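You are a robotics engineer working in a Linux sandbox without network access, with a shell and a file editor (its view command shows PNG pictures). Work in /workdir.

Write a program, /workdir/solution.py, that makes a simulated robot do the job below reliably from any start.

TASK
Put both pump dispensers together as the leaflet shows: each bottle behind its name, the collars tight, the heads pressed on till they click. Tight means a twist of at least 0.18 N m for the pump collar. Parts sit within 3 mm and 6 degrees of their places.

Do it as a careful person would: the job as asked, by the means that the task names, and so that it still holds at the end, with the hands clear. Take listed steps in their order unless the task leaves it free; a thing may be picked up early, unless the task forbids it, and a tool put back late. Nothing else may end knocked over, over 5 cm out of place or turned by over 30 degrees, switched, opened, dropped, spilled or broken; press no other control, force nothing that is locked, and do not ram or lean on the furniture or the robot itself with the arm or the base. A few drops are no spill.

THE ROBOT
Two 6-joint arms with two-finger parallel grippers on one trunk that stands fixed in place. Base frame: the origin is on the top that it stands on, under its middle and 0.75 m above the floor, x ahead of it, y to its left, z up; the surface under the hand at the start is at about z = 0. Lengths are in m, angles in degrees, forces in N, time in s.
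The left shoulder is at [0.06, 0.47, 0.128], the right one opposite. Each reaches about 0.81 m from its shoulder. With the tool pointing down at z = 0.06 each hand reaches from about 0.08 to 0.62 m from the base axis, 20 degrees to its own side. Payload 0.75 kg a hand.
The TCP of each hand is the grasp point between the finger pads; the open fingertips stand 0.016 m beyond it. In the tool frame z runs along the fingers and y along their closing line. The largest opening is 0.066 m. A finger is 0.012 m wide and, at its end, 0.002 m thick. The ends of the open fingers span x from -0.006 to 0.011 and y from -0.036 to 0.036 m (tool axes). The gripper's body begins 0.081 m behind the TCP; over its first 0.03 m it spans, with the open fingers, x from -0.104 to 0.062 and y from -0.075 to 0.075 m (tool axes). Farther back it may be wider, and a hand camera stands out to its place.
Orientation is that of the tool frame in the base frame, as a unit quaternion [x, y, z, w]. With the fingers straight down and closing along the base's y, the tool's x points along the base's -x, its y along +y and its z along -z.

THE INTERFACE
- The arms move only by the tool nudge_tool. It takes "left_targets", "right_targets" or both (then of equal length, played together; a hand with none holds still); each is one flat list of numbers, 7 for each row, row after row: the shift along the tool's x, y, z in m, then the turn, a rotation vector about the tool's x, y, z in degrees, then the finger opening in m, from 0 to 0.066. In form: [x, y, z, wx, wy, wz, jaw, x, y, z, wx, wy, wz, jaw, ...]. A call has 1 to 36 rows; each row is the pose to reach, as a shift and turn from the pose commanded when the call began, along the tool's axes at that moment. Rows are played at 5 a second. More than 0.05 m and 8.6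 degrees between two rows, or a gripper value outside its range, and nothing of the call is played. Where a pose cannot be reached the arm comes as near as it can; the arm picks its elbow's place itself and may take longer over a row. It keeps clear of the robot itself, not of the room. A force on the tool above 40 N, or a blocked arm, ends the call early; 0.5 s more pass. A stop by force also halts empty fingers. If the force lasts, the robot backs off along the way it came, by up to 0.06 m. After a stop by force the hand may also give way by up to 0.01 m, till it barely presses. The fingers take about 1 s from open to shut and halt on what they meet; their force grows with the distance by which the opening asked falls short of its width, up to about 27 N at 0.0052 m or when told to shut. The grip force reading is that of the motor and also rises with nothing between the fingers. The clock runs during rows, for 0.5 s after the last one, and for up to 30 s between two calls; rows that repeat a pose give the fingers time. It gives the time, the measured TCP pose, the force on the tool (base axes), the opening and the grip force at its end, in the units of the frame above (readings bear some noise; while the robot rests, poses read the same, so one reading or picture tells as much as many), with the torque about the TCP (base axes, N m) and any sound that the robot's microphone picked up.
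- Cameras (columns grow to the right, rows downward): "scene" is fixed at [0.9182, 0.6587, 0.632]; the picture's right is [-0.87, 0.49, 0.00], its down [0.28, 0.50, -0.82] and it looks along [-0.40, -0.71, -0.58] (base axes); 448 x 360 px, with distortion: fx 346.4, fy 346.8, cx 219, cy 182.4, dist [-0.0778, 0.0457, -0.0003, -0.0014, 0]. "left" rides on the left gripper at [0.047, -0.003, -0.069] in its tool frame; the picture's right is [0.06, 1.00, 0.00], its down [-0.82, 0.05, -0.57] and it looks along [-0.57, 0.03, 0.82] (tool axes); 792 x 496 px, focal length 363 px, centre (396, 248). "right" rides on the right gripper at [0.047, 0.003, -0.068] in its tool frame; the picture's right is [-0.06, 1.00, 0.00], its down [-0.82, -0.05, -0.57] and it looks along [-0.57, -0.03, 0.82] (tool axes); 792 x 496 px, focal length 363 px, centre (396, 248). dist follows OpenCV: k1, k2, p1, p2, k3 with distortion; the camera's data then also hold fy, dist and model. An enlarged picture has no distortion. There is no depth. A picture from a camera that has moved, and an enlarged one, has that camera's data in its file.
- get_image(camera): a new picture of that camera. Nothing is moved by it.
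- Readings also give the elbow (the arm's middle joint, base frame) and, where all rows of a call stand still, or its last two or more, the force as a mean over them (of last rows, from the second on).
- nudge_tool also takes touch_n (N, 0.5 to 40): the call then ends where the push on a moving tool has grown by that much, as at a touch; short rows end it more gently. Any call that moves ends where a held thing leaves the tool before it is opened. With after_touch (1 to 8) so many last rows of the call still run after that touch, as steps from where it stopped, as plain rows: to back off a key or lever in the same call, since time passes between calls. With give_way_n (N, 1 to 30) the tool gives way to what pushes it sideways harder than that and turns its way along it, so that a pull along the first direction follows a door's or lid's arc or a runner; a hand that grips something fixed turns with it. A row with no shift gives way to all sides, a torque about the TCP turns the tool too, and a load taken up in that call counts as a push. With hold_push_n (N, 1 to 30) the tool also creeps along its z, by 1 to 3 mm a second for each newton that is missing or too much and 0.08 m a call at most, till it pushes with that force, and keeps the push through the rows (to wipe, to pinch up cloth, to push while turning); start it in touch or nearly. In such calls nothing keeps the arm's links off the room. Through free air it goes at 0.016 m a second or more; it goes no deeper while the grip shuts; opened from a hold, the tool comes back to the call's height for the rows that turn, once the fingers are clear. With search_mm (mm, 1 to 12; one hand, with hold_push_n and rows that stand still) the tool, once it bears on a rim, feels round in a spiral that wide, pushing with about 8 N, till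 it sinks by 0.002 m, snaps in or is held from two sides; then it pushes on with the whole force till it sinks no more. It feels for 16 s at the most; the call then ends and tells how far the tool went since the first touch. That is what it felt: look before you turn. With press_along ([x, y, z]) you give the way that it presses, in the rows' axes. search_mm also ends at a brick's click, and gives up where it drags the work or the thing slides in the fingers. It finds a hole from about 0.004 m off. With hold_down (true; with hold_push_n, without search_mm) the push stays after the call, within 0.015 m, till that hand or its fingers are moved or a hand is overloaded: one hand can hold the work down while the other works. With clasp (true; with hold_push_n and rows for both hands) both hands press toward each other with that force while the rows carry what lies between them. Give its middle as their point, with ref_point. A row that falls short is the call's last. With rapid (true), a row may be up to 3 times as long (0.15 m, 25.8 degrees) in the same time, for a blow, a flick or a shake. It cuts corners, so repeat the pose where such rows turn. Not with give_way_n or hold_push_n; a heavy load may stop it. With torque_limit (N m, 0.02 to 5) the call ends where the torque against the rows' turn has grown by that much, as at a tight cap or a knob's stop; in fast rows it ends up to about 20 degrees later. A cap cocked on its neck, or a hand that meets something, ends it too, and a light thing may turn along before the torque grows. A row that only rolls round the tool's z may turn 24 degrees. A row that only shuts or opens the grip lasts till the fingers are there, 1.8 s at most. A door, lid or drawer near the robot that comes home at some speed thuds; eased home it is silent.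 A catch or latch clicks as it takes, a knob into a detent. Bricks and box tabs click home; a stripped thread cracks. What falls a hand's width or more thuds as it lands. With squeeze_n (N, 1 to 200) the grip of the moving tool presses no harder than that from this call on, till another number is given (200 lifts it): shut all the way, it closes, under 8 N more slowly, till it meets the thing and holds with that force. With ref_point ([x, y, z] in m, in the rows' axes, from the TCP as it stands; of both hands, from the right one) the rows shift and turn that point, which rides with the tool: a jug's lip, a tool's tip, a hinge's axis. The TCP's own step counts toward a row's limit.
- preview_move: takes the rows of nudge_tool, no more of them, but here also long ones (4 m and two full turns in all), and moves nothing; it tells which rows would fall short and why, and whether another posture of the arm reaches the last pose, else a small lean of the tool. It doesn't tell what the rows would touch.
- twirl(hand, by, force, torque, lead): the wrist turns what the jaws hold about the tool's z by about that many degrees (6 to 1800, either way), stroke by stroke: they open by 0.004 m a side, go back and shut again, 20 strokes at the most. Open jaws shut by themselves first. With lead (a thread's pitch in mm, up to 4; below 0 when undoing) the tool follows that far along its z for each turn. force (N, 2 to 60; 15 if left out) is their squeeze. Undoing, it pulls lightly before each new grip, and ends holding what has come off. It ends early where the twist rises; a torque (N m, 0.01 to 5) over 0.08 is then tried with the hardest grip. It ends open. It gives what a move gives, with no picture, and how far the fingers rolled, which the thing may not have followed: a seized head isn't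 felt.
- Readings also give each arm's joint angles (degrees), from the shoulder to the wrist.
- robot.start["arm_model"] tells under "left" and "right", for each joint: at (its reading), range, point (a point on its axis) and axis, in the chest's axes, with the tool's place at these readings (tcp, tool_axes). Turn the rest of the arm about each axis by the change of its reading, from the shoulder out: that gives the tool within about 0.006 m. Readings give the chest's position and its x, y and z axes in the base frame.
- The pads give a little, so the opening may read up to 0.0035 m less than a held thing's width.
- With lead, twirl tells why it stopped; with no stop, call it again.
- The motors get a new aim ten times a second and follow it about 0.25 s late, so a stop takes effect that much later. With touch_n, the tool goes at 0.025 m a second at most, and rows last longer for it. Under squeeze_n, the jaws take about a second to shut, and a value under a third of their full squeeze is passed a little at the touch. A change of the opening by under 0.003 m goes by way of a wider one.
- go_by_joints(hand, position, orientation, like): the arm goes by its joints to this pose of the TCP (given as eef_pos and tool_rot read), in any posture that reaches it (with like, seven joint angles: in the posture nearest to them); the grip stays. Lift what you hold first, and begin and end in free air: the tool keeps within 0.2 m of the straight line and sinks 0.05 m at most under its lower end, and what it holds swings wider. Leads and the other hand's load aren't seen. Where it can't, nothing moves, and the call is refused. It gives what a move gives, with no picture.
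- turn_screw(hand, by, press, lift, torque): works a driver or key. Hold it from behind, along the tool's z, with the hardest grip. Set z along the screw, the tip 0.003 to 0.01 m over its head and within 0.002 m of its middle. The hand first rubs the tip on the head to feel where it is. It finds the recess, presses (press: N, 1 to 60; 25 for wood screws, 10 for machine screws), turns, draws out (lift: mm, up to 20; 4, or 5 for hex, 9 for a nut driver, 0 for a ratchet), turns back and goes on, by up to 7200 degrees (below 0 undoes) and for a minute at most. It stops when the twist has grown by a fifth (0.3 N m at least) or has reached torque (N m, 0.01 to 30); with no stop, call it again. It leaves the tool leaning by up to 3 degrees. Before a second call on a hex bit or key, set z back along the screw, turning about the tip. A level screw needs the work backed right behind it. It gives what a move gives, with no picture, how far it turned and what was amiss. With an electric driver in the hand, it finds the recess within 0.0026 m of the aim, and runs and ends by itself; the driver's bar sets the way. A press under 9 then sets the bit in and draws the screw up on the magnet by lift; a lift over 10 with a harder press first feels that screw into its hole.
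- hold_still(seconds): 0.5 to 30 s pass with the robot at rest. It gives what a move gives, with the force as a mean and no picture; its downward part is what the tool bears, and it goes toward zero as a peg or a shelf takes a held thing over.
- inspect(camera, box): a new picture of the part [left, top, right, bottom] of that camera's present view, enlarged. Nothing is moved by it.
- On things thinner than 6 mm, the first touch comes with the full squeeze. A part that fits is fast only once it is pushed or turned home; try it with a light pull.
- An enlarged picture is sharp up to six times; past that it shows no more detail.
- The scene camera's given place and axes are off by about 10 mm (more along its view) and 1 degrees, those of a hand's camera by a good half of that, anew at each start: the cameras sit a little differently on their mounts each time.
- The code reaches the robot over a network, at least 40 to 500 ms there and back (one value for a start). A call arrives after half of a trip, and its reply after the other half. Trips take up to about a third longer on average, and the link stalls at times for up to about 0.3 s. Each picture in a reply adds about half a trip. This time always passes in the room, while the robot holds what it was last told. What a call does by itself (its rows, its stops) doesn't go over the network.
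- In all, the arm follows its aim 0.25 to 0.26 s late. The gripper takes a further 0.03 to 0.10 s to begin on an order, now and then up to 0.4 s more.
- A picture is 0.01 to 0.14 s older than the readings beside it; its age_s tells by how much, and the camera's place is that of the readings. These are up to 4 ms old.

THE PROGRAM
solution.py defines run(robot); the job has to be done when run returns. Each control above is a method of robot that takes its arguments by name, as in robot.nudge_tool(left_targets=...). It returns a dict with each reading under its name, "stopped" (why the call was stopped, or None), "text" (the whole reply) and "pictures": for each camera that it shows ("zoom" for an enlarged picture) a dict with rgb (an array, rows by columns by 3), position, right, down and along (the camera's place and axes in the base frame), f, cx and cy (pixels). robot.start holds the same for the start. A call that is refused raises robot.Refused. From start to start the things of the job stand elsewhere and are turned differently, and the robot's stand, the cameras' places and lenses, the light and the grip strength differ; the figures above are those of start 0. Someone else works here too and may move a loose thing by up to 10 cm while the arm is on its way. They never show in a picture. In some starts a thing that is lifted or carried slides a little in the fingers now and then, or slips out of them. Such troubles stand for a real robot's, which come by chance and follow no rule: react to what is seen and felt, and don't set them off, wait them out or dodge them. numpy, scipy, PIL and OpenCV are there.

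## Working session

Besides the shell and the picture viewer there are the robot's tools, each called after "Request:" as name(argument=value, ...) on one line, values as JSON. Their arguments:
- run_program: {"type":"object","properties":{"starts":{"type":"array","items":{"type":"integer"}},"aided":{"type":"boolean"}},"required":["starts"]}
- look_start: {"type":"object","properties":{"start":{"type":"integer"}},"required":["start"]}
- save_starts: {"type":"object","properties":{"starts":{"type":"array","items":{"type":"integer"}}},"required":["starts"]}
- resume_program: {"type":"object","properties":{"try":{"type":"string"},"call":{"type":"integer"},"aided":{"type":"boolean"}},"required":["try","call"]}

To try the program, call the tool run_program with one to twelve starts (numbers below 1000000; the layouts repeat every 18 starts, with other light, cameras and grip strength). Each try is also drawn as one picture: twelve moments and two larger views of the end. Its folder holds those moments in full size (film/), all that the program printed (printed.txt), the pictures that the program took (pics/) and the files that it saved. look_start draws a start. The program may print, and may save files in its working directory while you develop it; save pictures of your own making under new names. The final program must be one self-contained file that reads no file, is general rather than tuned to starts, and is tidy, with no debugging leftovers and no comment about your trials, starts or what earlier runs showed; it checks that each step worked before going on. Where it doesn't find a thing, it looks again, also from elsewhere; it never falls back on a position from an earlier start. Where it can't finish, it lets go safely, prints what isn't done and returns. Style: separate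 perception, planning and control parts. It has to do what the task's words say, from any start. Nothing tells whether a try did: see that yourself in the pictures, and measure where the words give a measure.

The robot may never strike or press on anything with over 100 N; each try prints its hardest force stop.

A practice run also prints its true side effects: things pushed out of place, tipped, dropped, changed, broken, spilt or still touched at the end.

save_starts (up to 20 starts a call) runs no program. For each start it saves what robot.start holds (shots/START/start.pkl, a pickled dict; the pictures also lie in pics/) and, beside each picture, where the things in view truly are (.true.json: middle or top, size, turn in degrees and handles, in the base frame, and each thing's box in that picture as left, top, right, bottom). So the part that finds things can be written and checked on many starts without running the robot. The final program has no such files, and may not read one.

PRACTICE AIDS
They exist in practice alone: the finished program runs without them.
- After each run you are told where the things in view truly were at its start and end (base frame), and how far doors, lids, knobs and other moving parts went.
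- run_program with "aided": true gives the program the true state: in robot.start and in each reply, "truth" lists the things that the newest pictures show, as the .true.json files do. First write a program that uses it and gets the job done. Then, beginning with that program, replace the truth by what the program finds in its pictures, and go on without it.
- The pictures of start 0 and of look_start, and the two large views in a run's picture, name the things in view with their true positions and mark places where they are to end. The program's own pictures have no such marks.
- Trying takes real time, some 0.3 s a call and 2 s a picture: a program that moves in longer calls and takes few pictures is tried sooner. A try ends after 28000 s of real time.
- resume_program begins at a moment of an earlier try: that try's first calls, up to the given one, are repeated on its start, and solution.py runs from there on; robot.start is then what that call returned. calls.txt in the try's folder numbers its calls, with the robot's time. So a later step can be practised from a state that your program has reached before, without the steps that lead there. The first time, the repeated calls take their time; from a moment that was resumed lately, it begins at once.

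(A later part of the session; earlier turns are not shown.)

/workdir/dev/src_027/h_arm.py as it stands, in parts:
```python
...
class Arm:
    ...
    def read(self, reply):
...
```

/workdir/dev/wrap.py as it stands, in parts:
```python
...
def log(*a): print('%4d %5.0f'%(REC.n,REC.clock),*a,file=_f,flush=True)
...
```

```bash
cd /workdir/runs; for d in 028_*; do echo "== $d"; grep "LEVER\|   lever\|AGAIN" $d/log.txt | cut -c1-220; done
```

```text
== 028_start101
 418   648 LEVER right 1 way True
 427   660    lever [-0.2  -0.71  0.73 -0.21  0.04 -0.16] F [6.2 8.9 1.5] bo(438 -45 z12..117 y1 l1) ba(439 -45 z22..130 y-150 l2) co(436 -45 z109..138 y-1 l1) pi(435 -44 z117..163 y-100 l11)
 429   662    lever [-1.17 -0.62  0.87 -0.08  0.14 -0.1 ] F [-6.4 -8.  -0.5] bo(438 -45 z12..116 y1 l0) ba(439 -45 z22..129 y-150 l0) co(438 -45 z109..137 y-1 l0) pi(438 -45 z117..161 y-100 l2)
 432   665    lever free F [-2.9 -3.7 -3.5] bo(439 -45 z12..116 y1 l0) ba(440 -45 z22..129 y-150 l0) co(439 -45 z109..137 y-1 l0) pi(439 -44 z117..161 y-101 l3)
 529   880 LEVER left 1 way True
 537   894    lever [ 0.43 -0.16  2.01 -0.04 -0.19  0.06] F [ 6.6 -8.5  2.9] bo(433 48 z12..119 y2 l3) ba(433 49 z22..132 y-209 l3) co(430 48 z108..140 y-135 l3) pi(428 49 z118..164 y-198 l9)
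 539   896    lever [ 1.09 -0.91  0.97 -0.26 -0.14 -0.04] F [-8.2  9.7 -3.4] bo(434 48 z12..119 y2 l3) ba(432 49 z22..132 y-209 l3) co(430 48 z108..140 y-135 l3) pi(429 49 z120..164 y-198 l1)
 542   899    lever free F [-7.9  9.7 -3.9] bo(435 47 z12..116 y2 l0) ba(435 48 z22..129 y-209 l0) co(435 47 z109..137 y-135 l0) pi(434 47 z116..161 y-215 l3)
 694  1163 AGAIN 0 right c(438 -45 z105..133 y-159 l0) s(439 -45 z91..117 y-160 l3) p(440 -44 z116..161 y-96 l4) h(456 -43 z150..175 y2 l3) HELD c(438 -45 z105..133 y-159 l0) s(439 -45 z91..117 y-160 l2) p(439 -45 z117..
 715  1198 AGAIN 1 right c(439 -45 z105..133 y-160 l0) s(439 -45 z91..117 y-165 l2) p(439 -45 z116..161 y-95 l3) h(456 -43 z151..175 y2 l2) HELD c(438 -45 z105..133 y-160 l0) s(439 -45 z91..117 y-165 l2) p(438 -45 z117..
 734  1233 AGAIN 2 right c(439 -45 z105..133 y-159 l0) s(439 -45 z92..117 y-172 l0) p(439 -44 z117..161 y-94 l0) h(455 -44 z152..174 y1 l1) HELD c(438 -45 z105..133 y-159 l0) s(439 -45 z92..117 y-172 l1) p(438 -45 z117..
 747  1252 AGAIN 3 right c(438 -45 z105..133 y-159 l0) s(439 -45 z91..117 y-173 l2) p(440 -45 z116..161 y-96 l3) h(457 -45 z148..175 y0 l5) HELD c(440 -45 z105..134 y-159 l1) s(441 -45 z92..117 y-172 l2) p(443 -45 z116..
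 766  1289 AGAIN 0 left c(436 47 z105..133 y-209 l0) s(435 47 z91..117 y-213 l2) p(436 47 z116..161 y-215 l2) h(452 46 z152..174 y-2 l1) HELD c(436 47 z105..133 y-209 l0) s(435 47 z91..117 y-213 l2) p(436 47 z117..162 y-
 784  1322 AGAIN 1 left c(436 47 z105..133 y-210 l0) s(435 47 z91..117 y-219 l2) p(436 47 z116..161 y-212 l2) h(452 46 z152..174 y-1 l0) HELD c(436 47 z105..133 y-210 l0) s(436 47 z91..117 y-219 l2) p(436 47 z117..161 y-
 804  1356 AGAIN 2 left c(436 47 z105..133 y-209 l0) s(435 47 z91..117 y-225 l1) p(435 47 z116..161 y-212 l1) h(451 46 z152..175 y-1 l1) HELD c(436 47 z105..133 y-209 l0) s(435 47 z91..117 y-225 l2) p(435 47 z117..162 y-
 818  1376 AGAIN 3 left c(436 47 z105..133 y-210 l0) s(435 47 z91..117 y-225 l2) p(438 47 z116..162 y-209 l8) h(457 48 z146..176 y2 l8) HELD c(437 47 z105..134 y-210 l1) s(436 47 z92..117 y-225 l2) p(439 47 z116..163 y-2
== 028_start103
 438   731 LEVER right 1 way True
 447   743    lever [ 1.08  1.29  0.8  -0.16  0.05 -0.12] F [6.8 8.9 3.1] bo(450 -51 z12..117 y3 l1) ba(451 -51 z22..130 y-146 l1) co(448 -51 z109..139 y35 l1) pi(447 -51 z117..163 y-90 l10)
 449   746    lever [0.45 1.17 0.17 0.26 0.17 0.05] F [-6.9 -7.7  0.2] bo(450 -51 z12..117 y3 l1) ba(451 -51 z22..129 y-146 l1) co(450 -51 z110..138 y35 l1) pi(450 -51 z117..162 y-91 l1)
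 452   750    lever free F [-8.3 -8.1 -4. ] bo(451 -51 z12..116 y3 l0) ba(452 -51 z22..129 y-146 l0) co(451 -51 z110..138 y35 l0) pi(451 -50 z116..161 y-90 l3)
 584  1035 LEVER left 1 way False
 591  1048    lever [-1.06 -1.11  2.39 -0.1  -0.13 -0.38] F [ 5.8 -5.7  8. ] bo(445 43 z12..116 y3 l0) ba(443 42 z22..130 y-207 l2) co(445 43 z107..136 y-250 l0) pi(447 44 z115..163 y-195 l12)
 593  1051    lever [-1.15 -1.22  1.87  0.06 -0.24  0.07] F [ 7.6 -6.4  0.3] bo(445 43 z12..116 y3 l0) ba(444 42 z22..129 y-206 l0) co(445 43 z108..136 y-250 l0) pi(445 43 z116..162 y-196 l5)
 596  1054    lever free F [ 6.  -6.8  0. ] bo(445 43 z12..116 y3 l0) ba(444 42 z22..129 y-206 l0) co(445 43 z108..136 y-250 l0) pi(445 43 z116..161 y-196 l2)
 736  1301 AGAIN 0 right c(451 -50 z105..133 y-169 l0) s(451 -50 z91..117 y-167 l3) p(451 -50 z116..161 y-86 l3) h(466 -48 z151..175 y3 l2) HELD c(451 -50 z105..133 y-169 l0) s(451 -51 z92..117 y-167 l2) p(451 -51 z117..
 757  1340 AGAIN 1 right c(451 -50 z105..133 y-169 l0) s(451 -50 z91..117 y-173 l3) p(451 -50 z116..161 y-85 l3) h(465 -49 z151..175 y2 l2) HELD c(451 -50 z105..133 y-169 l0) s(452 -50 z91..117 y-173 l3) p(451 -50 z117..
 778  1380 AGAIN 2 right c(450 -50 z105..133 y-168 l0) s(451 -50 z91..117 y-180 l3) p(450 -50 z116..161 y-84 l3) h(465 -50 z151..176 y2 l2) HELD c(450 -50 z105..133 y-168 l0) s(451 -50 z91..117 y-180 l3) p(450 -50 z117..
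 790  1400 AGAIN 3 right c(450 -50 z105..133 y-169 l0) s(451 -50 z91..117 y-180 l3) p(450 -50 z116..161 y-85 l3) h(465 -51 z151..174 y1 l1) HELD c(452 -49 z105..134 y-169 l1) s(452 -50 z91..117 y-180 l2) p(454 -50 z117..
 810  1441 AGAIN 0 left c(446 42 z105..133 y-218 l0) s(451 -50 z91..117 y-180 l3) p(446 42 z117..161 y-195 l1) h(462 42 z152..174 y1 l0) HELD c(446 42 z105..133 y-218 l0) s(451 -50 z91..117 y-180 l3) p(446 41 z117..161 y
 829  1478 AGAIN 1 left c(446 42 z105..133 y-219 l0) s(451 -50 z91..117 y-180 l3) p(446 42 z116..161 y-195 l1) h(462 42 z152..174 y0 l1) HELD c(446 41 z105..133 y-219 l0) s(451 -50 z91..117 y-180 l3) p(446 41 z117..161 y
 846  1512 AGAIN 2 left c(446 42 z105..133 y-218 l0) s(451 -50 z91..117 y-180 l3) p(446 42 z117..161 y-193 l1) h(461 42 z151..175 y1 l2) HELD c(446 42 z105..133 y-218 l0) s(451 -50 z91..117 y-180 l3) p(445 42 z117..161 y
 857  1531 AGAIN 3 left c(446 42 z105..133 y-218 l0) s(451 -50 z91..117 y-180 l3) p(448 41 z116..162 y-193 l8) h(467 42 z146..175 y1 l8) HELD c(446 42 z105..133 y-218 l0) s(451 -50 z91..117 y-180 l3) p(448 41 z115..162 y
== 028_start106
 408   653 LEVER right 1 way False
 418   665    lever [-2.37  1.44 -0.82 -0.06  0.07 -0.09] F [-10.5 -10.   -4.1] bo(450 -52 z12..117 y2 l1) ba(449 -52 z23..130 y-150 l1) co(451 -53 z109..138 y3 l1) pi(453 -53 z121..167 y-101 l15)
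 420   669    lever [-0.74  0.32 -0.29 -0.11  0.03 -0.12] F [10.4 10.6  1.7] bo(449 -52 z12..116 y2 l0) ba(448 -51 z22..129 y-149 l0) co(449 -52 z109..137 y3 l0) pi(449 -52 z120..165 y-101 l6)
 423   672    lever free F [-11.   -9.6  -5.4] bo(449 -52 z12..116 y2 l0) ba(448 -51 z22..129 y-149 l0) co(449 -52 z109..137 y3 l0) pi(449 -51 z117..161 y-104 l2)
 533   911 LEVER left 1 way True
 540   922    lever [ 1.9   1.82 -0.38 -0.01  0.11  0.38] F [ 7.4 -9.3  2.9] bo(446 40 z12..118 y1 l2) ba(447 39 z22..131 y-211 l2) co(444 38 z109..139 y-113 l2) pi(442 37 z117..164 y-196 l11)
 542   925    lever [-0.32  0.28  0.11  0.13  0.13  0.12] F [-7.8  8.9 -3.3] bo(447 40 z12..116 y1 l0) ba(448 40 z22..129 y-211 l0) co(447 40 z109..137 y-113 l0) pi(447 39 z117..162 y-196 l2)
 545   928    lever free F [-8.4 10.  -3.9] bo(447 41 z12..116 y1 l0) ba(448 40 z22..129 y-211 l0) co(447 41 z109..137 y-113 l0) pi(447 40 z116..161 y-196 l2)
 679  1170 AGAIN 0 right c(450 -52 z105..133 y-159 l0) s(449 -51 z91..117 y-164 l3) p(450 -51 z116..161 y-102 l3) h(466 -48 z151..174 y3 l3) HELD c(450 -52 z105..133 y-159 l0) s(449 -52 z91..117 y-164 l2) p(450 -52 z117.
 702  1209 AGAIN 1 right c(450 -51 z105..133 y-159 l0) s(449 -51 z91..117 y-170 l3) p(450 -50 z116..161 y-101 l3) h(466 -48 z151..174 y4 l3) HELD c(449 -51 z105..133 y-159 l0) s(449 -51 z91..117 y-171 l3) p(449 -51 z118.
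 720  1242 AGAIN 2 right c(450 -52 z105..133 y-160 l0) s(449 -51 z91..117 y-177 l2) p(450 -51 z116..161 y-101 l2) h(465 -49 z151..175 y3 l2) HELD c(450 -52 z105..133 y-160 l0) s(449 -52 z92..117 y-178 l1) p(449 -52 z117.
 733  1262 AGAIN 3 right c(450 -52 z105..133 y-160 l0) s(450 -51 z91..117 y-178 l1) p(452 -51 z116..162 y-102 l9) h(471 -50 z146..176 y3 l8) HELD c(450 -52 z105..133 y-160 l0) s(450 -51 z91..117 y-178 l1) p(453 -51 z116.
 752  1300 AGAIN 0 left c(447 40 z105..133 y-210 l0) s(448 39 z91..117 y-209 l3) p(448 40 z116..161 y-196 l3) h(471 -51 z146..176 y2 l8) HELD c(447 40 z105..133 y-210 l0) s(448 39 z91..117 y-209 l3) p(448 40 z117..161 y-
 771  1335 AGAIN 1 left c(447 40 z105..133 y-210 l0) s(448 40 z91..117 y-213 l3) p(447 41 z116..161 y-195 l3) h(472 -51 z146..176 y0 l8) HELD c(447 40 z105..133 y-210 l0) s(448 39 z92..117 y-213 l2) p(448 39 z117..161 y-
 795  1374 AGAIN 2 left c(447 40 z105..133 y-210 l0) s(448 40 z91..117 y-214 l3) p(448 41 z116..161 y-191 l3) h(472 -52 z145..176 y-1 l9) HELD c(447 40 z105..133 y-210 l0) s(448 40 z91..117 y-214 l3) p(447 39 z117..161 y
 809  1395 AGAIN 3 left c(446 40 z105..133 y-210 l0) s(447 39 z91..117 y-214 l4) p(447 40 z116..161 y-188 l4) h(472 -52 z145..176 y-1 l9) HELD c(450 40 z105..134 y-210 l2) s(450 39 z92..118 y-214 l3) p(452 40 z117..162 y
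== 028_start107
 422   644 LEVER right 1 way False
 432   657    lever [-0.15  1.58 -3.82 -0.01  0.18  0.21] F [-11.2 -10.2  -3.7] bo(440 -54 z12..117 y-1 l1) ba(439 -54 z22..130 y-146 l1) co(441 -55 z108..137 y-152 l1) pi(444 -55 z119..167 y-160 l14)
 434   659    lever [ 0.52  0.7  -3.41 -0.06  0.02  0.03] F [10.3 11.5  3.1] bo(440 -55 z12..116 y-1 l0) ba(439 -54 z22..129 y-146 l0) co(440 -55 z108..136 y-152 l0) pi(441 -54 z119..165 y-159 l5)
 437   662    lever free F [ -9.2 -10.5  -4.7] bo(439 -55 z12..116 y-1 l0) ba(439 -54 z22..129 y-146 l0) co(439 -55 z108..136 y-152 l0) pi(439 -53 z116..161 y-158 l3)
 542   869 LEVER left 1 way True
 551   882    lever [-1.18 -0.38 -0.45 -0.01  0.4   0.22] F [ 6.4 -7.1  4. ] bo(441 38 z12..116 y-2 l0) ba(443 38 z22..129 y-220 l1) co(441 38 z109..137 y-117 l0) pi(440 38 z117..163 y-190 l10)
 553   884    lever [-1.71 -0.   -0.34 -0.    0.39 -0.06] F [-6.5  9.1  1.7] bo(442 38 z12..116 y-2 l0) ba(443 38 z22..129 y-220 l0) co(442 38 z109..137 y-117 l0) pi(443 38 z117..161 y-190 l1)
 556   887    lever free F [-8.   9.1 -4. ] bo(442 38 z12..116 y-2 l0) ba(443 38 z22..129 y-220 l0) co(442 38 z109..137 y-117 l0) pi(442 37 z116..161 y-190 l2)
 701  1122 AGAIN 0 right c(440 -54 z105..133 y-161 l0) s(440 -53 z91..117 y-156 l3) p(440 -53 z116..161 y-158 l3) h(456 -52 z151..175 y-1 l3) HELD c(440 -54 z105..133 y-161 l0) s(440 -53 z91..117 y-156 l3) p(441 -54 z117
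 722  1156 AGAIN 1 right c(440 -54 z105..133 y-162 l0) s(440 -54 z91..117 y-161 l3) p(441 -54 z116..161 y-158 l3) h(456 -53 z151..174 y-1 l2) HELD c(441 -55 z105..133 y-162 l1) s(440 -55 z92..117 y-161 l2) p(440 -55 z117
 739  1187 AGAIN 2 right c(440 -54 z105..133 y-161 l0) s(440 -53 z91..117 y-164 l3) p(440 -53 z116..161 y-156 l3) h(457 -51 z151..175 y1 l3) HELD c(440 -54 z105..133 y-161 l0) s(440 -53 z91..117 y-164 l3) p(440 -53 z117.
 752  1206 AGAIN 3 right c(440 -53 z105..133 y-162 l0) s(440 -53 z91..117 y-165 l3) p(440 -52 z116..161 y-157 l4) h(457 -51 z150..175 y-1 l3) HELD c(441 -53 z105..133 y-162 l0) s(440 -53 z91..117 y-165 l3) p(443 -53 z116
 771  1242 AGAIN 0 left c(441 38 z105..133 y-214 l0) s(442 38 z91..117 y-209 l3) p(441 37 z116..161 y-183 l3) h(457 36 z151..174 y-1 l2) HELD c(441 38 z105..133 y-214 l0) s(442 38 z91..117 y-209 l2) p(441 38 z116..161 y-
 791  1276 AGAIN 1 left c(441 39 z105..133 y-215 l0) s(442 38 z91..117 y-213 l3) p(441 38 z116..161 y-182 l3) h(457 36 z151..175 y-2 l3) HELD c(441 39 z105..133 y-215 l0) s(442 38 z91..117 y-213 l3) p(442 39 z117..161 y-
 812  1310 AGAIN 2 left c(442 38 z105..133 y-213 l0) s(442 38 z91..117 y-215 l2) p(442 38 z116..161 y-181 l2) h(457 37 z151..176 y-1 l2) HELD c(442 38 z105..133 y-213 l0) s(442 38 z91..117 y-215 l3) p(442 38 z116..161 y-
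 825  1329 AGAIN 3 left c(441 38 z105..133 y-214 l0) s(442 38 z92..117 y-216 l0) p(442 38 z117..161 y-181 l0) h(458 38 z149..175 y-1 l4) HELD c(444 38 z105..134 y-214 l1) s(444 38 z92..117 y-216 l1) p(446 38 z117..162 y-
== 028_start90
 444   744 LEVER right 1 way True
 454   758    lever [-0.05 -0.67  1.54  0.04 -0.45 -0.35] F [6.3 8.3 2.4] bo(455 -56 z12..117 y0 l1) ba(456 -55 z22..130 y-149 l2) co(454 -55 z109..138 y-72 l1) pi(452 -55 z116..162 y-99 l10)
 456   760    lever [-1.93  0.08  0.96 -0.27  0.3  -0.11] F [-5.8 -7.4  0.8] bo(456 -56 z12..116 y0 l0) ba(457 -56 z22..129 y-149 l0) co(456 -56 z109..137 y-72 l0) pi(457 -56 z116..161 y-99 l2)
 459   764    lever free F [-1.5 -0.8 -1.9] bo(456 -56 z12..116 y0 l0) ba(457 -56 z22..129 y-149 l0) co(456 -56 z109..137 y-72 l0) pi(457 -56 z116..161 y-99 l2)
 579  1014 LEVER left 1 way True
 588  1027    lever [ 0.02  1.61 -1.43  0.27  0.41  0.18] F [ 7.5 -9.3  2.9] bo(456 35 z12..116 y0 l0) ba(458 36 z22..129 y-206 l0) co(456 35 z109..137 y-29 l0) pi(454 34 z120..168 y-132 l13)
 590  1030    lever [ 0.57  0.87 -1.47  0.43  0.26  0.26] F [-5.8  7.  -2.9] bo(457 35 z12..116 y0 l0) ba(457 36 z22..129 y-206 l0) co(457 35 z109..137 y-29 l0) pi(456 35 z120..166 y-132 l5)
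 593  1034    lever free F [-9.   9.8 -3.8] bo(457 35 z12..116 y0 l0) ba(457 36 z22..129 y-206 l0) co(457 35 z109..137 y-29 l0) pi(457 36 z117..161 y-130 l0)
 744  1305 AGAIN 0 right c(455 -57 z105..133 y-162 l0) s(456 -56 z92..117 y-155 l0) p(456 -57 z117..161 y-97 l0) h(472 -55 z151..174 y3 l1) HELD c(456 -54 z105..134 y-163 l1) s(457 -54 z92..118 y-157 l1) p(457 -53 z117..
 767  1345 AGAIN 1 right c(456 -56 z105..133 y-163 l0) s(457 -56 z91..117 y-163 l1) p(456 -56 z116..161 y-99 l1) h(472 -55 z152..174 y1 l1) HELD c(456 -55 z105..134 y-163 l1) s(457 -55 z92..117 y-162 l1) p(457 -54 z117..
 786  1381 AGAIN 2 right c(455 -56 z105..133 y-163 l0) s(456 -56 z91..117 y-168 l1) p(456 -55 z116..161 y-99 l1) h(472 -55 z152..175 y-1 l1) HELD c(455 -56 z105..133 y-163 l0) s(456 -56 z91..117 y-168 l1) p(455 -55 z116.
 798  1401 AGAIN 3 right c(455 -56 z105..133 y-163 l0) s(456 -56 z91..117 y-169 l1) p(456 -56 z116..161 y-99 l1) h(473 -56 z148..175 y-1 l5) HELD c(458 -56 z105..134 y-163 l2) s(459 -56 z92..118 y-169 l2) p(461 -55 z117.
 819  1442 AGAIN 0 left c(456 35 z105..133 y-211 l0) s(457 35 z91..117 y-203 l2) p(457 35 z116..161 y-126 l2) h(474 34 z151..174 y0 l1) HELD c(456 35 z105..133 y-211 l0) s(457 35 z92..117 y-203 l1) p(458 34 z117..162 y-1
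 839  1478 AGAIN 1 left c(456 35 z105..133 y-210 l0) s(456 35 z91..117 y-209 l2) p(456 35 z116..161 y-125 l2) h(472 34 z152..175 y0 l1) HELD c(455 35 z105..133 y-210 l0) s(456 35 z91..117 y-209 l3) p(456 35 z117..161 y-1
 857  1513 AGAIN 2 left c(456 35 z105..133 y-211 l0) s(457 35 z91..117 y-216 l2) p(457 35 z116..161 y-123 l2) h(472 34 z152..174 y0 l0) HELD c(456 35 z105..133 y-211 l0) s(456 35 z91..117 y-217 l2) p(456 35 z116..161 y-1
 868  1532 AGAIN 3 left c(456 35 z105..133 y-211 l0) s(457 35 z91..117 y-217 l3) p(457 35 z116..161 y-124 l3) h(474 34 z148..175 y-1 l5) HELD c(459 35 z105..135 y-211 l2) s(460 35 z92..118 y-217 l3) p(462 34 z116..162 y-
== 028_start91
 408   813 LEVER right 1 way True
 416   827    lever [-0.2  -0.38 -0.32 -0.19  0.11  0.11] F [ 8.  10.   1.5] bo(435 -58 z12..118 y-1 l2) ba(435 -59 z22..130 y-152 l2) co(433 -58 z109..139 y4 l2) pi(431 -59 z120..166 y-173 l10)
 418   830    lever [ 1.23 -0.41  0.45  0.16 -0.26 -0.12] F [ -8.9 -10.3  -3.4] bo(435 -58 z12..118 y-1 l2) ba(434 -59 z22..130 y-151 l2) co(433 -58 z109..139 y4 l2) pi(432 -59 z120..164 y-172 l1)
< truncated lines 90-116 >
 803  1453 AGAIN 1 left c(439 45 z105..133 y-221 l0) s(439 45 z92..117 y-216 l1) p(439 44 z117..161 y-200 l1) h(464 -44 z148..175 y5 l5) HELD c(439 45 z105..133 y-221 l0) s(439 45 z92..117 y-216 l0) p(439 44 z117..161 y-
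 826  1494 AGAIN 2 left c(439 45 z105..133 y-221 l0) s(439 44 z91..117 y-223 l2) p(440 44 z116..161 y-199 l2) h(464 -44 z148..175 y5 l5) HELD c(439 45 z105..133 y-221 l0) s(439 44 z91..117 y-223 l2) p(439 44 z118..162 y-
 838  1514 AGAIN 3 left c(439 45 z105..133 y-221 l0) s(439 45 z91..117 y-222 l2) p(441 45 z116..162 y-199 l8) h(464 -44 z148..175 y5 l5) HELD c(440 45 z105..134 y-221 l1) s(440 45 z91..117 y-222 l3) p(443 44 z116..162 y-
== 028_start93
 438   654 LEVER right 1 way False
 568   915 LEVER left 1 way True
 576   926    lever [-1.13  0.12  0.16  0.35  0.1  -0.18] F [ 7.  -8.5  2.8] bo(439 39 z12..116 y1 l0) ba(441 38 z22..129 y-221 l1) co(439 39 z108..136 y-228 l0) pi(438 38 z116..162 y82 l11)
 578   928    lever [-1.37  0.55 -0.34  0.11  0.48  0.03] F [-6.6  7.5  0. ] bo(439 39 z12..116 y1 l0) ba(441 38 z22..129 y-220 l0) co(439 39 z108..136 y-227 l0) pi(440 38 z116..161 y82 l2)
 581   931    lever free F [-7.6  9.5 -2.5] bo(439 39 z12..116 y1 l0) ba(440 38 z22..129 y-220 l0) co(439 39 z108..136 y-227 l0) pi(440 38 z116..161 y82 l4)
 725  1156 AGAIN 0 right c(443 -52 z105..133 y-168 l0) s(444 -52 z91..117 y-169 l2) p(444 -53 z116..161 y-158 l2) h(460 -52 z151..175 y5 l2) HELD c(444 -51 z105..134 y-168 l1) s(445 -51 z92..117 y-170 l1) p(445 -50 z117.
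 747  1192 AGAIN 1 right c(443 -52 z105..133 y-167 l0) s(444 -52 z92..117 y-176 l0) p(444 -52 z117..161 y-159 l0) h(459 -51 z152..174 y2 l0) HELD c(443 -52 z105..133 y-167 l0) s(444 -52 z92..117 y-176 l0) p(443 -52 z117.
 768  1226 AGAIN 2 right c(443 -53 z105..133 y-167 l0) s(444 -52 z92..117 y-182 l1) p(444 -52 z117..161 y-158 l1) h(459 -52 z152..175 y3 l1) HELD c(443 -52 z105..133 y-167 l0) s(444 -52 z92..117 y-182 l1) p(443 -51 z117.
 779  1243 AGAIN 3 right c(443 -52 z105..133 y-168 l0) s(444 -52 z91..117 y-183 l2) p(444 -52 z116..161 y-160 l3) h(461 -52 z148..175 y1 l5) HELD c(447 -52 z105..135 y-168 l2) s(447 -51 z92..118 y-183 l3) p(449 -51 z116.
 801  1282 AGAIN 0 left c(440 39 z105..133 y-220 l0) s(441 38 z91..117 y-213 l3) p(440 38 z116..161 y78 l3) h(456 37 z151..174 y0 l1) HELD c(439 39 z105..133 y-220 l0) s(441 38 z91..117 y-213 l3) p(440 38 z116..161 y78 l
 823  1316 AGAIN 1 left c(440 39 z105..133 y-220 l0) s(441 38 z91..117 y-214 l3) p(440 38 z116..161 y82 l3) h(455 37 z152..174 y0 l1) HELD c(440 39 z105..133 y-220 l0) s(441 38 z91..117 y-214 l3) p(440 38 z116..161 y82 l
 840  1347 AGAIN 2 left c(440 39 z105..133 y-220 l0) s(441 38 z91..117 y-214 l3) p(440 37 z116..161 y88 l3) h(455 36 z151..175 y0 l2) HELD c(439 39 z105..133 y-220 l0) s(440 39 z92..117 y-214 l2) p(439 38 z117..161 y88 l
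 854  1366 AGAIN 3 left c(439 39 z105..133 y-220 l0) s(440 38 z91..117 y-214 l3) p(440 38 z116..161 y90 l3) h(456 37 z149..175 y3 l3) HELD c(442 39 z105..134 y-220 l1) s(442 38 z92..117 y-213 l3) p(443 38 z116..162 y-270
== 028_start94
 430   775 LEVER right 1 way True
 440   791    lever [ 1.73 -0.05 -1.58 -0.25 -0.25 -0.17] F [ 9.3 10.6  1.8] bo(446 -57 z12..119 y0 l3) ba(445 -59 z22..131 y-148 l3) co(443 -58 z109..139 y-62 l3) pi(441 -58 z121..167 y-154 l8)
 442   794    lever [ 0.11  0.35 -1.57 -0.26 -0.03 -0.15] F [-9.2 -9.6 -3.3] bo(447 -58 z12..118 y0 l2) ba(446 -59 z22..130 y-148 l2) co(445 -58 z109..138 y-62 l2) pi(445 -58 z120..166 y-153 l4)
 445   798    lever free F [-8.8 -8.3 -4.2] bo(448 -57 z12..116 y-1 l0) ba(448 -58 z22..129 y-148 l0) co(448 -57 z109..137 y-63 l0) pi(448 -58 z116..161 y-146 l2)
 575  1096 LEVER left 1 way False
 584  1112    lever [-1.79 -0.22 -1.81  0.23  0.34  0.01] F [-11.6  10.9  -5.5] bo(448 36 z12..117 y0 l1) ba(447 36 z22..130 y-213 l1) co(449 36 z108..137 y-225 l1) pi(452 36 z120..166 y-266 l14)
 586  1115    lever [-1.18 -1.08 -2.16  0.14  0.2   0.08] F [ 7.3 -5.4  0.1] bo(448 36 z12..116 y0 l0) ba(447 36 z22..129 y-213 l0) co(448 36 z108..136 y-225 l0) pi(449 36 z120..165 y-267 l5)
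 589  1119    lever free F [-1.1 -0.2 -4.8] bo(447 36 z12..116 y0 l0) ba(447 36 z22..129 y-213 l0) co(447 36 z108..136 y-225 l0) pi(447 35 z116..161 y-265 l3)
 712  1362 AGAIN 0 right c(447 -57 z105..133 y-157 l0) s(447 -58 z91..117 y-149 l1) p(447 -58 z116..161 y-135 l1) h(463 -58 z152..174 y0 l1) HELD c(448 -56 z105..133 y-157 l0) s(447 -57 z92..117 y-149 l1) p(448 -57 z117.
 729  1397 AGAIN 1 right c(447 -57 z105..133 y-156 l0) s(447 -58 z92..117 y-154 l0) p(447 -57 z117..161 y-134 l0) h(463 -58 z152..175 y-1 l1) HELD c(447 -57 z105..133 y-156 l0) s(447 -58 z92..117 y-154 l0) p(447 -57 z117
 748  1433 AGAIN 2 right c(447 -57 z105..133 y-156 l0) s(447 -58 z92..117 y-158 l0) p(447 -57 z117..161 y-135 l0) h(463 -58 z152..174 y-1 l1) HELD c(447 -57 z105..133 y-156 l0) s(447 -58 z92..117 y-158 l0) p(446 -57 z118
 759  1453 AGAIN 3 right c(447 -57 z105..133 y-156 l0) s(447 -58 z91..117 y-158 l2) p(449 -58 z116..162 y-134 l8) h(468 -58 z146..176 y-1 l8) HELD c(448 -57 z105..133 y-156 l0) s(447 -58 z91..117 y-158 l2) p(449 -58 z115
 784  1503 AGAIN 0 left c(449 35 z105..133 y-222 l0) s(448 35 z91..117 y-216 l2) p(449 35 z116..161 y-269 l2) h(468 -58 z146..176 y0 l8) HELD c(449 33 z105..134 y-222 l1) s(448 33 z92..117 y-216 l1) p(449 32 z117..161 y-
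 802  1541 AGAIN 1 left c(448 35 z105..133 y-220 l0) s(448 35 z92..117 y-222 l0) p(448 35 z117..161 y-266 l0) h(468 -57 z145..176 y0 l8) HELD c(448 35 z105..133 y-220 l0) s(448 35 z91..117 y-222 l0) p(448 34 z116..160 y-
 821  1579 AGAIN 2 left c(448 35 z105..133 y-222 l0) s(447 35 z92..117 y-229 l1) p(447 35 z117..161 y-264 l1) h(468 -57 z145..176 y1 l8) HELD c(448 35 z105..133 y-222 l0) s(447 35 z91..117 y-229 l1) p(447 34 z116..161 y-
 833  1601 AGAIN 3 left c(448 35 z105..133 y-222 l0) s(448 35 z91..117 y-229 l2) p(449 35 z116..162 y-263 l7) h(468 -57 z145..176 y1 l8) HELD c(448 35 z105..133 y-222 l0) s(448 35 z91..117 y-229 l2) p(449 35 z116..161 y-
== 028_start95
 421   706 LEVER right 1 way True
 430   719    lever [-1.25 -1.48 -1.33 -0.3  -0.04 -0.18] F [7.5 9.  1.8] bo(454 -56 z12..118 y0 l2) ba(453 -57 z22..130 y-146 l2) co(452 -56 z110..139 y74 l2) pi(450 -57 z120..166 y-94 l5)
 432   722    lever [-0.7  -0.56 -0.62 -0.47  0.13 -0.02] F [ -8.5 -10.6  -4.5] bo(454 -57 z12..118 y0 l2) ba(452 -57 z22..131 y-147 l2) co(452 -57 z110..140 y74 l2) pi(452 -57 z120..165 y-94 l4)
 435   725    lever free F [ -8.7 -10.7  -4.2] bo(456 -56 z12..116 y0 l0) ba(455 -57 z22..129 y-148 l0) co(456 -56 z110..138 y74 l0) pi(456 -57 z116..161 y-89 l3)
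 546   970 LEVER left 1 way True
 553   982    lever [-0.53 -0.15  1.92 -0.3  -0.28  0.03] F [ 8.2 -9.9  1.3] bo(455 35 z12..117 y-1 l1) ba(457 34 z22..130 y-191 l1) co(455 35 z110..138 y31 l1) pi(453 34 z116..163 y-132 l11)
 555   985    lever [-0.61 -0.78  0.37 -0.33 -0.07 -0.11] F [-7.5  9.7  0.5] bo(456 35 z12..116 y0 l0) ba(456 35 z22..129 y-189 l0) co(456 35 z110..138 y32 l0) pi(455 35 z118..163 y-131 l3)
 558   989    lever free F [-7.7  9.7 -4.1] bo(456 35 z12..116 y0 l0) ba(456 35 z22..129 y-189 l0) co(456 35 z110..138 y32 l0) pi(455 34 z116..161 y-131 l3)
 768  1383 AGAIN 0 right c(455 -57 z105..133 y-159 l0) s(455 -58 z92..117 y-176 l1) p(455 -58 z117..161 y-88 l1) h(471 -58 z152..174 y0 l0) HELD c(455 -57 z105..133 y-159 l0) s(455 -58 z92..117 y-176 l1) p(455 -58 z117..
 791  1424 AGAIN 1 right c(455 -57 z105..133 y-159 l0) s(455 -58 z91..117 y-181 l2) p(456 -58 z116..161 y-88 l5) h(474 -57 z149..175 y0 l4) HELD c(455 -57 z105..133 y-159 l0) s(455 -58 z91..117 y-181 l2) p(455 -58 z118..
 810  1460 AGAIN 2 right c(455 -57 z105..133 y-159 l0) s(455 -57 z92..117 y-189 l1) p(455 -57 z117..161 y-86 l1) h(470 -57 z152..175 y1 l1) HELD c(456 -57 z105..133 y-159 l0) s(455 -57 z92..117 y-190 l1) p(455 -57 z117..
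 824  1483 AGAIN 3 right c(456 -57 z105..133 y-159 l0) s(455 -57 z91..117 y-189 l2) p(457 -57 z116..162 y-86 l9) h(477 -57 z145..176 y1 l9) HELD c(456 -57 z105..133 y-159 l0) s(455 -58 z91..117 y-189 l2) p(458 -58 z116..
 845  1526 AGAIN 0 left c(456 35 z105..133 y-200 l0) s(456 35 z91..117 y-217 l3) p(456 34 z116..161 y-131 l3) h(471 33 z151..175 y0 l2) HELD c(456 35 z105..133 y-200 l0) s(456 35 z91..117 y-217 l4) p(456 35 z117..161 y-1
 864  1563 AGAIN 1 left c(455 35 z105..133 y-199 l0) s(456 35 z91..117 y-221 l3) p(456 35 z116..161 y-130 l3) h(471 34 z152..175 y0 l1) HELD c(455 36 z105..133 y-199 l0) s(456 36 z91..117 y-221 l3) p(456 36 z117..161 y-1
 883  1600 AGAIN 2 left c(455 35 z105..133 y-200 l0) s(455 35 z91..117 y-228 l2) p(455 35 z116..161 y-129 l2) h(470 35 z152..175 y1 l2) HELD c(455 35 z105..133 y-200 l0) s(455 35 z91..117 y-228 l2) p(454 35 z116..161 y-1
 895  1621 AGAIN 3 left c(455 35 z105..133 y-200 l0) s(456 35 z91..117 y-229 l2) p(455 35 z116..161 y-129 l2) h(472 34 z149..175 y1 l4) HELD c(456 35 z105..133 y-200 l1) s(456 35 z92..117 y-229 l1) p(458 35 z116..162 y-1
== 028_start98
 410   728 LEVER right 1 way True
 417   739    lever [ 0.67 -0.39  0.46 -0.23 -0.26  0.01] F [ 8.  10.2  2.3] bo(440 -52 z12..117 y-4 l1) ba(441 -52 z22..130 y-155 l1) co(439 -52 z110..139 y70 l1) pi(437 -51 z117..164 y-166 l11)
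 419   742    lever [ 0.74  0.24  0.74 -0.   -0.16 -0.2 ] F [-7.9 -9.6 -0.3] bo(441 -52 z12..116 y-4 l0) ba(440 -52 z22..129 y-155 l0) co(440 -52 z110..138 y70 l0) pi(439 -52 z117..161 y-165 l2)
 422   746    lever free F [-8.9 -9.7 -4.3] bo(441 -52 z12..116 y-4 l0) ba(441 -52 z22..129 y-155 l0) co(441 -52 z110..138 y70 l0) pi(441 -52 z116..161 y-165 l2)
 522   996 LEVER left 1 way True
 529  1009    lever [ 0.23 -0.62  0.3  -0.33  0.25  0.1 ] F [ 7.2 -9.5  1.6] bo(443 41 z12..119 y-3 l3) ba(443 42 z23..131 y-213 l3) co(440 42 z109..139 y-119 l3) pi(439 43 z119..164 y-265 l9)
 531  1012    lever [ 0.2  -0.98  0.79 -0.41  0.04  0.12] F [-9.9 10.4 -3.4] bo(444 41 z12..118 y-3 l2) ba(443 42 z23..131 y-213 l2) co(442 42 z109..139 y-119 l2) pi(441 43 z119..163 y-265 l1)
 534  1016    lever free F [-9.3 11.9 -5. ] bo(446 39 z12..116 y-2 l0) ba(445 40 z22..129 y-212 l0) co(446 39 z109..137 y-118 l0) pi(445 40 z116..161 y-268 l3)
 660  1269 AGAIN 0 right c(440 -52 z105..133 y-164 l0) s(441 -52 z91..117 y-165 l1) p(441 -52 z116..161 y-160 l1) h(457 -52 z151..174 y-3 l1) HELD c(441 -51 z105..133 y-164 l0) s(441 -52 z92..117 y-165 l1) p(441 -51 z117
 677  1305 AGAIN 1 right c(441 -52 z105..133 y-164 l0) s(440 -53 z91..117 y-172 l1) p(440 -53 z116..161 y-160 l1) h(456 -53 z152..175 y-3 l1) HELD c(441 -52 z105..133 y-164 l0) s(440 -53 z91..117 y-172 l1) p(440 -53 z117
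 694  1341 AGAIN 2 right c(440 -52 z105..133 y-163 l0) s(441 -53 z92..117 y-180 l1) p(441 -52 z117..161 y-160 l1) h(457 -54 z151..174 y-4 l1) HELD c(440 -52 z105..133 y-163 l0) s(441 -53 z92..117 y-180 l0) p(440 -52 z117
 707  1364 AGAIN 3 right c(440 -52 z105..133 y-164 l0) s(441 -53 z91..117 y-180 l2) p(442 -53 z116..162 y-160 l5) h(460 -53 z147..175 y-3 l6) HELD c(441 -52 z105..133 y-164 l0) s(441 -53 z91..117 y-180 l2) p(443 -53 z116
 731  1411 AGAIN 0 left c(446 39 z105..133 y-215 l0) s(445 40 z91..117 y-216 l3) p(447 38 z115..162 y-266 l9) h(460 -53 z147..175 y-3 l6) HELD c(445 40 z105..133 y-215 l0) s(445 41 z91..117 y-216 l3) p(445 40 z117..161 y
 749  1448 AGAIN 1 left c(445 40 z105..133 y-214 l0) s(445 40 z91..117 y-222 l2) p(445 40 z116..161 y-265 l2) h(460 -53 z147..175 y-3 l6) HELD c(445 40 z105..133 y-214 l0) s(445 40 z91..117 y-222 l2) p(445 40 z117..161 y
 772  1492 AGAIN 2 left c(446 39 z105..133 y-215 l0) s(445 40 z92..117 y-229 l1) p(446 40 z117..161 y-265 l1) h(460 -53 z147..175 y-3 l6) HELD c(446 38 z105..134 y-215 l1) s(446 39 z92..117 y-229 l2) p(446 38 z117..162 y
 784  1514 AGAIN 3 left c(446 39 z105..133 y-215 l0) s(446 40 z91..117 y-228 l2) p(447 40 z116..162 y-261 l8) h(460 -53 z147..176 y-3 l6) HELD c(447 39 z105..133 y-215 l0) s(446 40 z91..117 y-228 l2) p(449 39 z116..162 y
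== 028_start99
 419   834 LEVER right 1 way True
 427   847    lever [-0.82 -0.27 -0.44  0.08  0.15 -0.03] F [5.5 7.9 2.9] bo(436 -45 z12..117 y-8 l1) ba(438 -45 z22..130 y-149 l1) co(436 -45 z107..135 y78 l1) pi(434 -45 z116..163 y-96 l11)
 429   851    lever [-1.44  0.18 -0.28  0.22  0.29 -0.01] F [-6.3 -8.7  0.3] bo(437 -45 z12..116 y-7 l0) ba(438 -45 z22..129 y-149 l0) co(437 -45 z107..135 y79 l0) pi(437 -46 z116..161 y-96 l2)
 432   855    lever free F [-7.5 -9.5 -5. ] bo(437 -45 z12..116 y-7 l0) ba(438 -45 z22..129 y-149 l0) co(437 -45 z107..135 y79 l0) pi(437 -46 z116..161 y-96 l2)
 527  1096 LEVER left 1 way True
 535  1112    lever [ 0.62 -1.2  -0.37  0.22  0.06 -0.08] F [ 6.2 -7.1  1. ] bo(445 47 z12..118 y-6 l2) ba(446 47 z22..130 y-199 l2) co(443 47 z107..137 y-267 l2) pi(442 48 z117..163 y-203 l9)
 537  1115    lever [ 1.55 -1.34 -0.92 -0.16 -0.09 -0.07] F [-8.1  8.9  0.7] bo(446 47 z12..118 y-6 l2) ba(445 47 z22..130 y-199 l2) co(444 47 z107..137 y-267 l2) pi(443 48 z118..162 y-203 l1)
 540  1119    lever free F [-9.3 11.2 -4.4] bo(447 47 z12..116 y-6 l0) ba(447 47 z22..129 y-199 l0) co(447 47 z107..135 y-267 l0) pi(446 47 z116..161 y-206 l3)
 773  1604 AGAIN 0 right c(437 -45 z105..133 y-154 l0) s(438 -45 z91..117 y-158 l2) p(437 -45 z116..161 y-93 l2) h(452 -47 z151..175 y-6 l2) HELD c(438 -45 z105..133 y-154 l0) s(438 -45 z92..117 y-158 l1) p(439 -44 z117.
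 792  1644 AGAIN 1 right c(437 -45 z105..133 y-153 l0) s(438 -45 z92..117 y-162 l1) p(438 -45 z117..161 y-93 l1) h(453 -47 z152..174 y-7 l1) HELD c(437 -45 z105..133 y-153 l0) s(438 -45 z92..117 y-162 l1) p(437 -44 z117.
 809  1683 AGAIN 2 right c(437 -46 z105..133 y-154 l0) s(438 -46 z91..117 y-170 l1) p(438 -45 z116..161 y-93 l1) h(453 -47 z151..175 y-7 l2) HELD c(437 -46 z105..133 y-154 l0) s(438 -46 z91..117 y-170 l1) p(438 -45 z117.
 821  1707 AGAIN 3 right c(436 -46 z105..133 y-153 l0) s(437 -46 z91..117 y-169 l1) p(437 -46 z116..161 y-94 l2) h(454 -49 z149..175 y-9 l4) HELD c(440 -46 z105..134 y-153 l2) s(440 -46 z92..117 y-169 l1) p(442 -47 z117.
 840  1751 AGAIN 0 left c(447 46 z105..133 y-209 l0) s(447 46 z91..117 y-229 l2) p(447 46 z116..161 y-207 l2) h(463 43 z152..174 y-10 l1) HELD c(447 46 z105..133 y-209 l0) s(446 46 z91..117 y-229 l2) p(447 46 z119..163 y
 862  1797 AGAIN 1 left c(447 46 z105..133 y-210 l0) s(447 46 z91..117 y-239 l1) p(447 46 z116..161 y-207 l1) h(463 43 z152..175 y-10 l1) HELD c(447 46 z105..133 y-210 l0) s(447 46 z91..117 y-239 l1) p(447 45 z116..161 y
 882  1840 AGAIN 2 left c(447 46 z105..133 y-209 l0) s(447 46 z91..117 y-246 l2) p(447 46 z116..161 y-205 l2) h(463 43 z152..175 y-9 l1) HELD c(447 46 z105..133 y-209 l0) s(447 47 z91..117 y-246 l1) p(447 47 z116..161 y-
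 895  1866 AGAIN 3 left c(447 46 z105..133 y-210 l0) s(447 46 z91..117 y-247 l2) p(449 45 z116..162 y-204 l9) h(467 42 z147..176 y-8 l7) HELD c(448 46 z105..133 y-209 l0) s(448 46 z91..117 y-246 l3) p(450 45 z115..162 y-
```

```bash
cd /workdir/dev; cat > ag.py <<'EOF'
import re,glob,sys
for d in sorted(glob.glob('../runs/%s_*'%sys.argv[1])):
    L=open(d+'/log.txt').read().splitlines()
    for side in('right','left'):
        way=[l.split()[-1] for l in L if 'LEVER '+side in l]
        out=[]
        for k in range(4):
            for l in L:
                if 'AGAIN %d %s'%(k,side) in l:
                    a,b=l.split('HELD')[:2]
                    g=lambda s,c:re.search(r' %s\([^)]*l(\d+)\)'%c,s).group(1)
                    out.append('p%s s%s'%(g(a,'p'),g(a,'s'))+(' | held c%s p%s'%(g(b,'c'),g(b,'p')) if k==3 else ''))
        print(d[-8:],side[0],way,' ; '.join(out))
EOF
python3 ag.py 028; cat z_tip.py
```

```text
start101 r ['True'] p4 s3 ; p3 s2 ; p0 s0 ; p3 s2 | held c1 p7
start101 l ['True'] p2 s2 ; p2 s2 ; p1 s1 ; p8 s2 | held c1 p10
start103 r ['True'] p3 s3 ; p3 s3 ; p3 s3 ; p3 s3 | held c1 p6
start103 l ['False'] p1 s3 ; p1 s3 ; p1 s3 ; p8 s3 | held c0 p9
start106 r ['False'] p3 s3 ; p3 s3 ; p2 s2 ; p9 s1 | held c0 p10
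start106 l ['True'] p3 s3 ; p3 s3 ; p3 s3 ; p4 s4 | held c2 p6
start107 r ['False'] p3 s3 ; p3 s3 ; p3 s3 ; p4 s3 | held c0 p10
start107 l ['True'] p3 s3 ; p3 s3 ; p2 s2 ; p0 s0 | held c1 p5
_start90 r ['True'] p0 s0 ; p1 s1 ; p1 s1 ; p1 s1 | held c2 p5
_start90 l ['True'] p2 s2 ; p2 s2 ; p2 s2 ; p3 s3 | held c2 p8
_start91 r ['True'] p1 s1 ; p1 s1 ; p1 s1 ; p7 s1 | held c1 p9
_start91 l ['True'] p7 s1 ; p3 s3 ; p1 s1 ; p7 s3 | held c1 p10
_start92 r ['True'] p1 s1 ; p1 s1 ; p2 s2 ; p3 s2 | held c1 p7
_start92 l ['False'] p1 s1 ; p1 s1 ; p2 s2 ; p8 s2 | held c1 p10
_start93 r ['False'] p2 s2 ; p0 s0 ; p1 s1 ; p3 s2 | held c2 p7
_start93 l ['True'] p3 s3 ; p3 s3 ; p3 s3 ; p3 s3 | held c1 p6
_start94 r ['True'] p1 s1 ; p0 s0 ; p0 s0 ; p8 s2 | held c0 p8
_start94 l ['False'] p2 s2 ; p0 s0 ; p1 s1 ; p7 s2 | held c0 p7
_start95 r ['True'] p1 s1 ; p5 s2 ; p1 s1 ; p9 s2 | held c0 p9
_start95 l ['True'] p3 s3 ; p3 s3 ; p2 s2 ; p2 s2 | held c1 p6
_start98 r ['True'] p1 s1 ; p1 s1 ; p1 s1 ; p5 s2 | held c0 p8
_start98 l ['True'] p9 s3 ; p2 s2 ; p1 s1 ; p8 s2 | held c0 p9
_start99 r ['True'] p2 s2 ; p1 s1 ; p1 s1 ; p2 s1 | held c2 p6
_start99 l ['True'] p2 s2 ; p1 s1 ; p2 s2 ; p9 s2 | held c0 p12
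_lever=Hand.lever_barrel
def lever(s):
    on=(int(REC.start['left_eef_pos'][0]*1e4)+(s.side=='left'))%3>0
    log('LEVER',s.side,1,'way',on)
    sj=Arm.set_jaw; g=Arm.go; lb=Hand.leaning_back
    def st(tag):
        s.camera.picture(); p=s.bench.seat(HEAD).p
        log('   lever',tag,'F',s.arm.force,' '.join(k[:2]+truth(k,p)[4:] for k in('bottle','barrel','collar','piston')))
    def g2(a,*p,**k):
        g(a,*p,**k)
        if k.get('speed')==1: st(a.miss(p[-1]))
    Arm.go=g2
    if not on: Hand.leaning_back=lambda s,t,h,l,p:lb(s,t,h,-l,p)
    try: _lever(s); st('free')
    except Trouble:
        if on: raise
        s.withdraw()
    finally: Arm.go=g; Hand.leaning_back=lb
Hand.lever_barrel=lever
def tipall(r,job):
    for h in job.hands.values():
        if HEAD in h.fitted:
            a,b=h.arm,h.bench
            for k in range(4):
                try:
                    if k<3:
                        h.take_fitted(HEAD,HEAD.grip,3); h.turn_spring(); h.stand_head(lean=k); h.camera.picture(); x=tr(b)
                    else:
                        h.take_fitted(HEAD,HEAD.grip,-9); b.see_seat(3)
                        a.go(h.leaning_back(0,0,-9,b.seat(PISTON).p),speed=3,force=-UP,rest=2); h.camera.picture(); x=tr(b)
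                    h.withdraw(); REC.hold_still(seconds=5); h.camera.picture()
                    log('AGAIN',k,h.side,tr(b),'HELD',x)
                except Trouble: h.let_go(); h.park()
            h.park()
spy(Job,'assemble',lambda r,j:tipall(r,j) or j.straighten_heads())
spy(None,'plan_twist',lambda r,*a:str(r[:1]+r[-1:]))
spy(None,'plan_regrip',lambda r,m,p,*a:'%s tilt %.0f swerve %.0f'%(m.side,180-Pose(R=r).lean,wrap(bearing(r[:,1])-90-p.yaw)))
```

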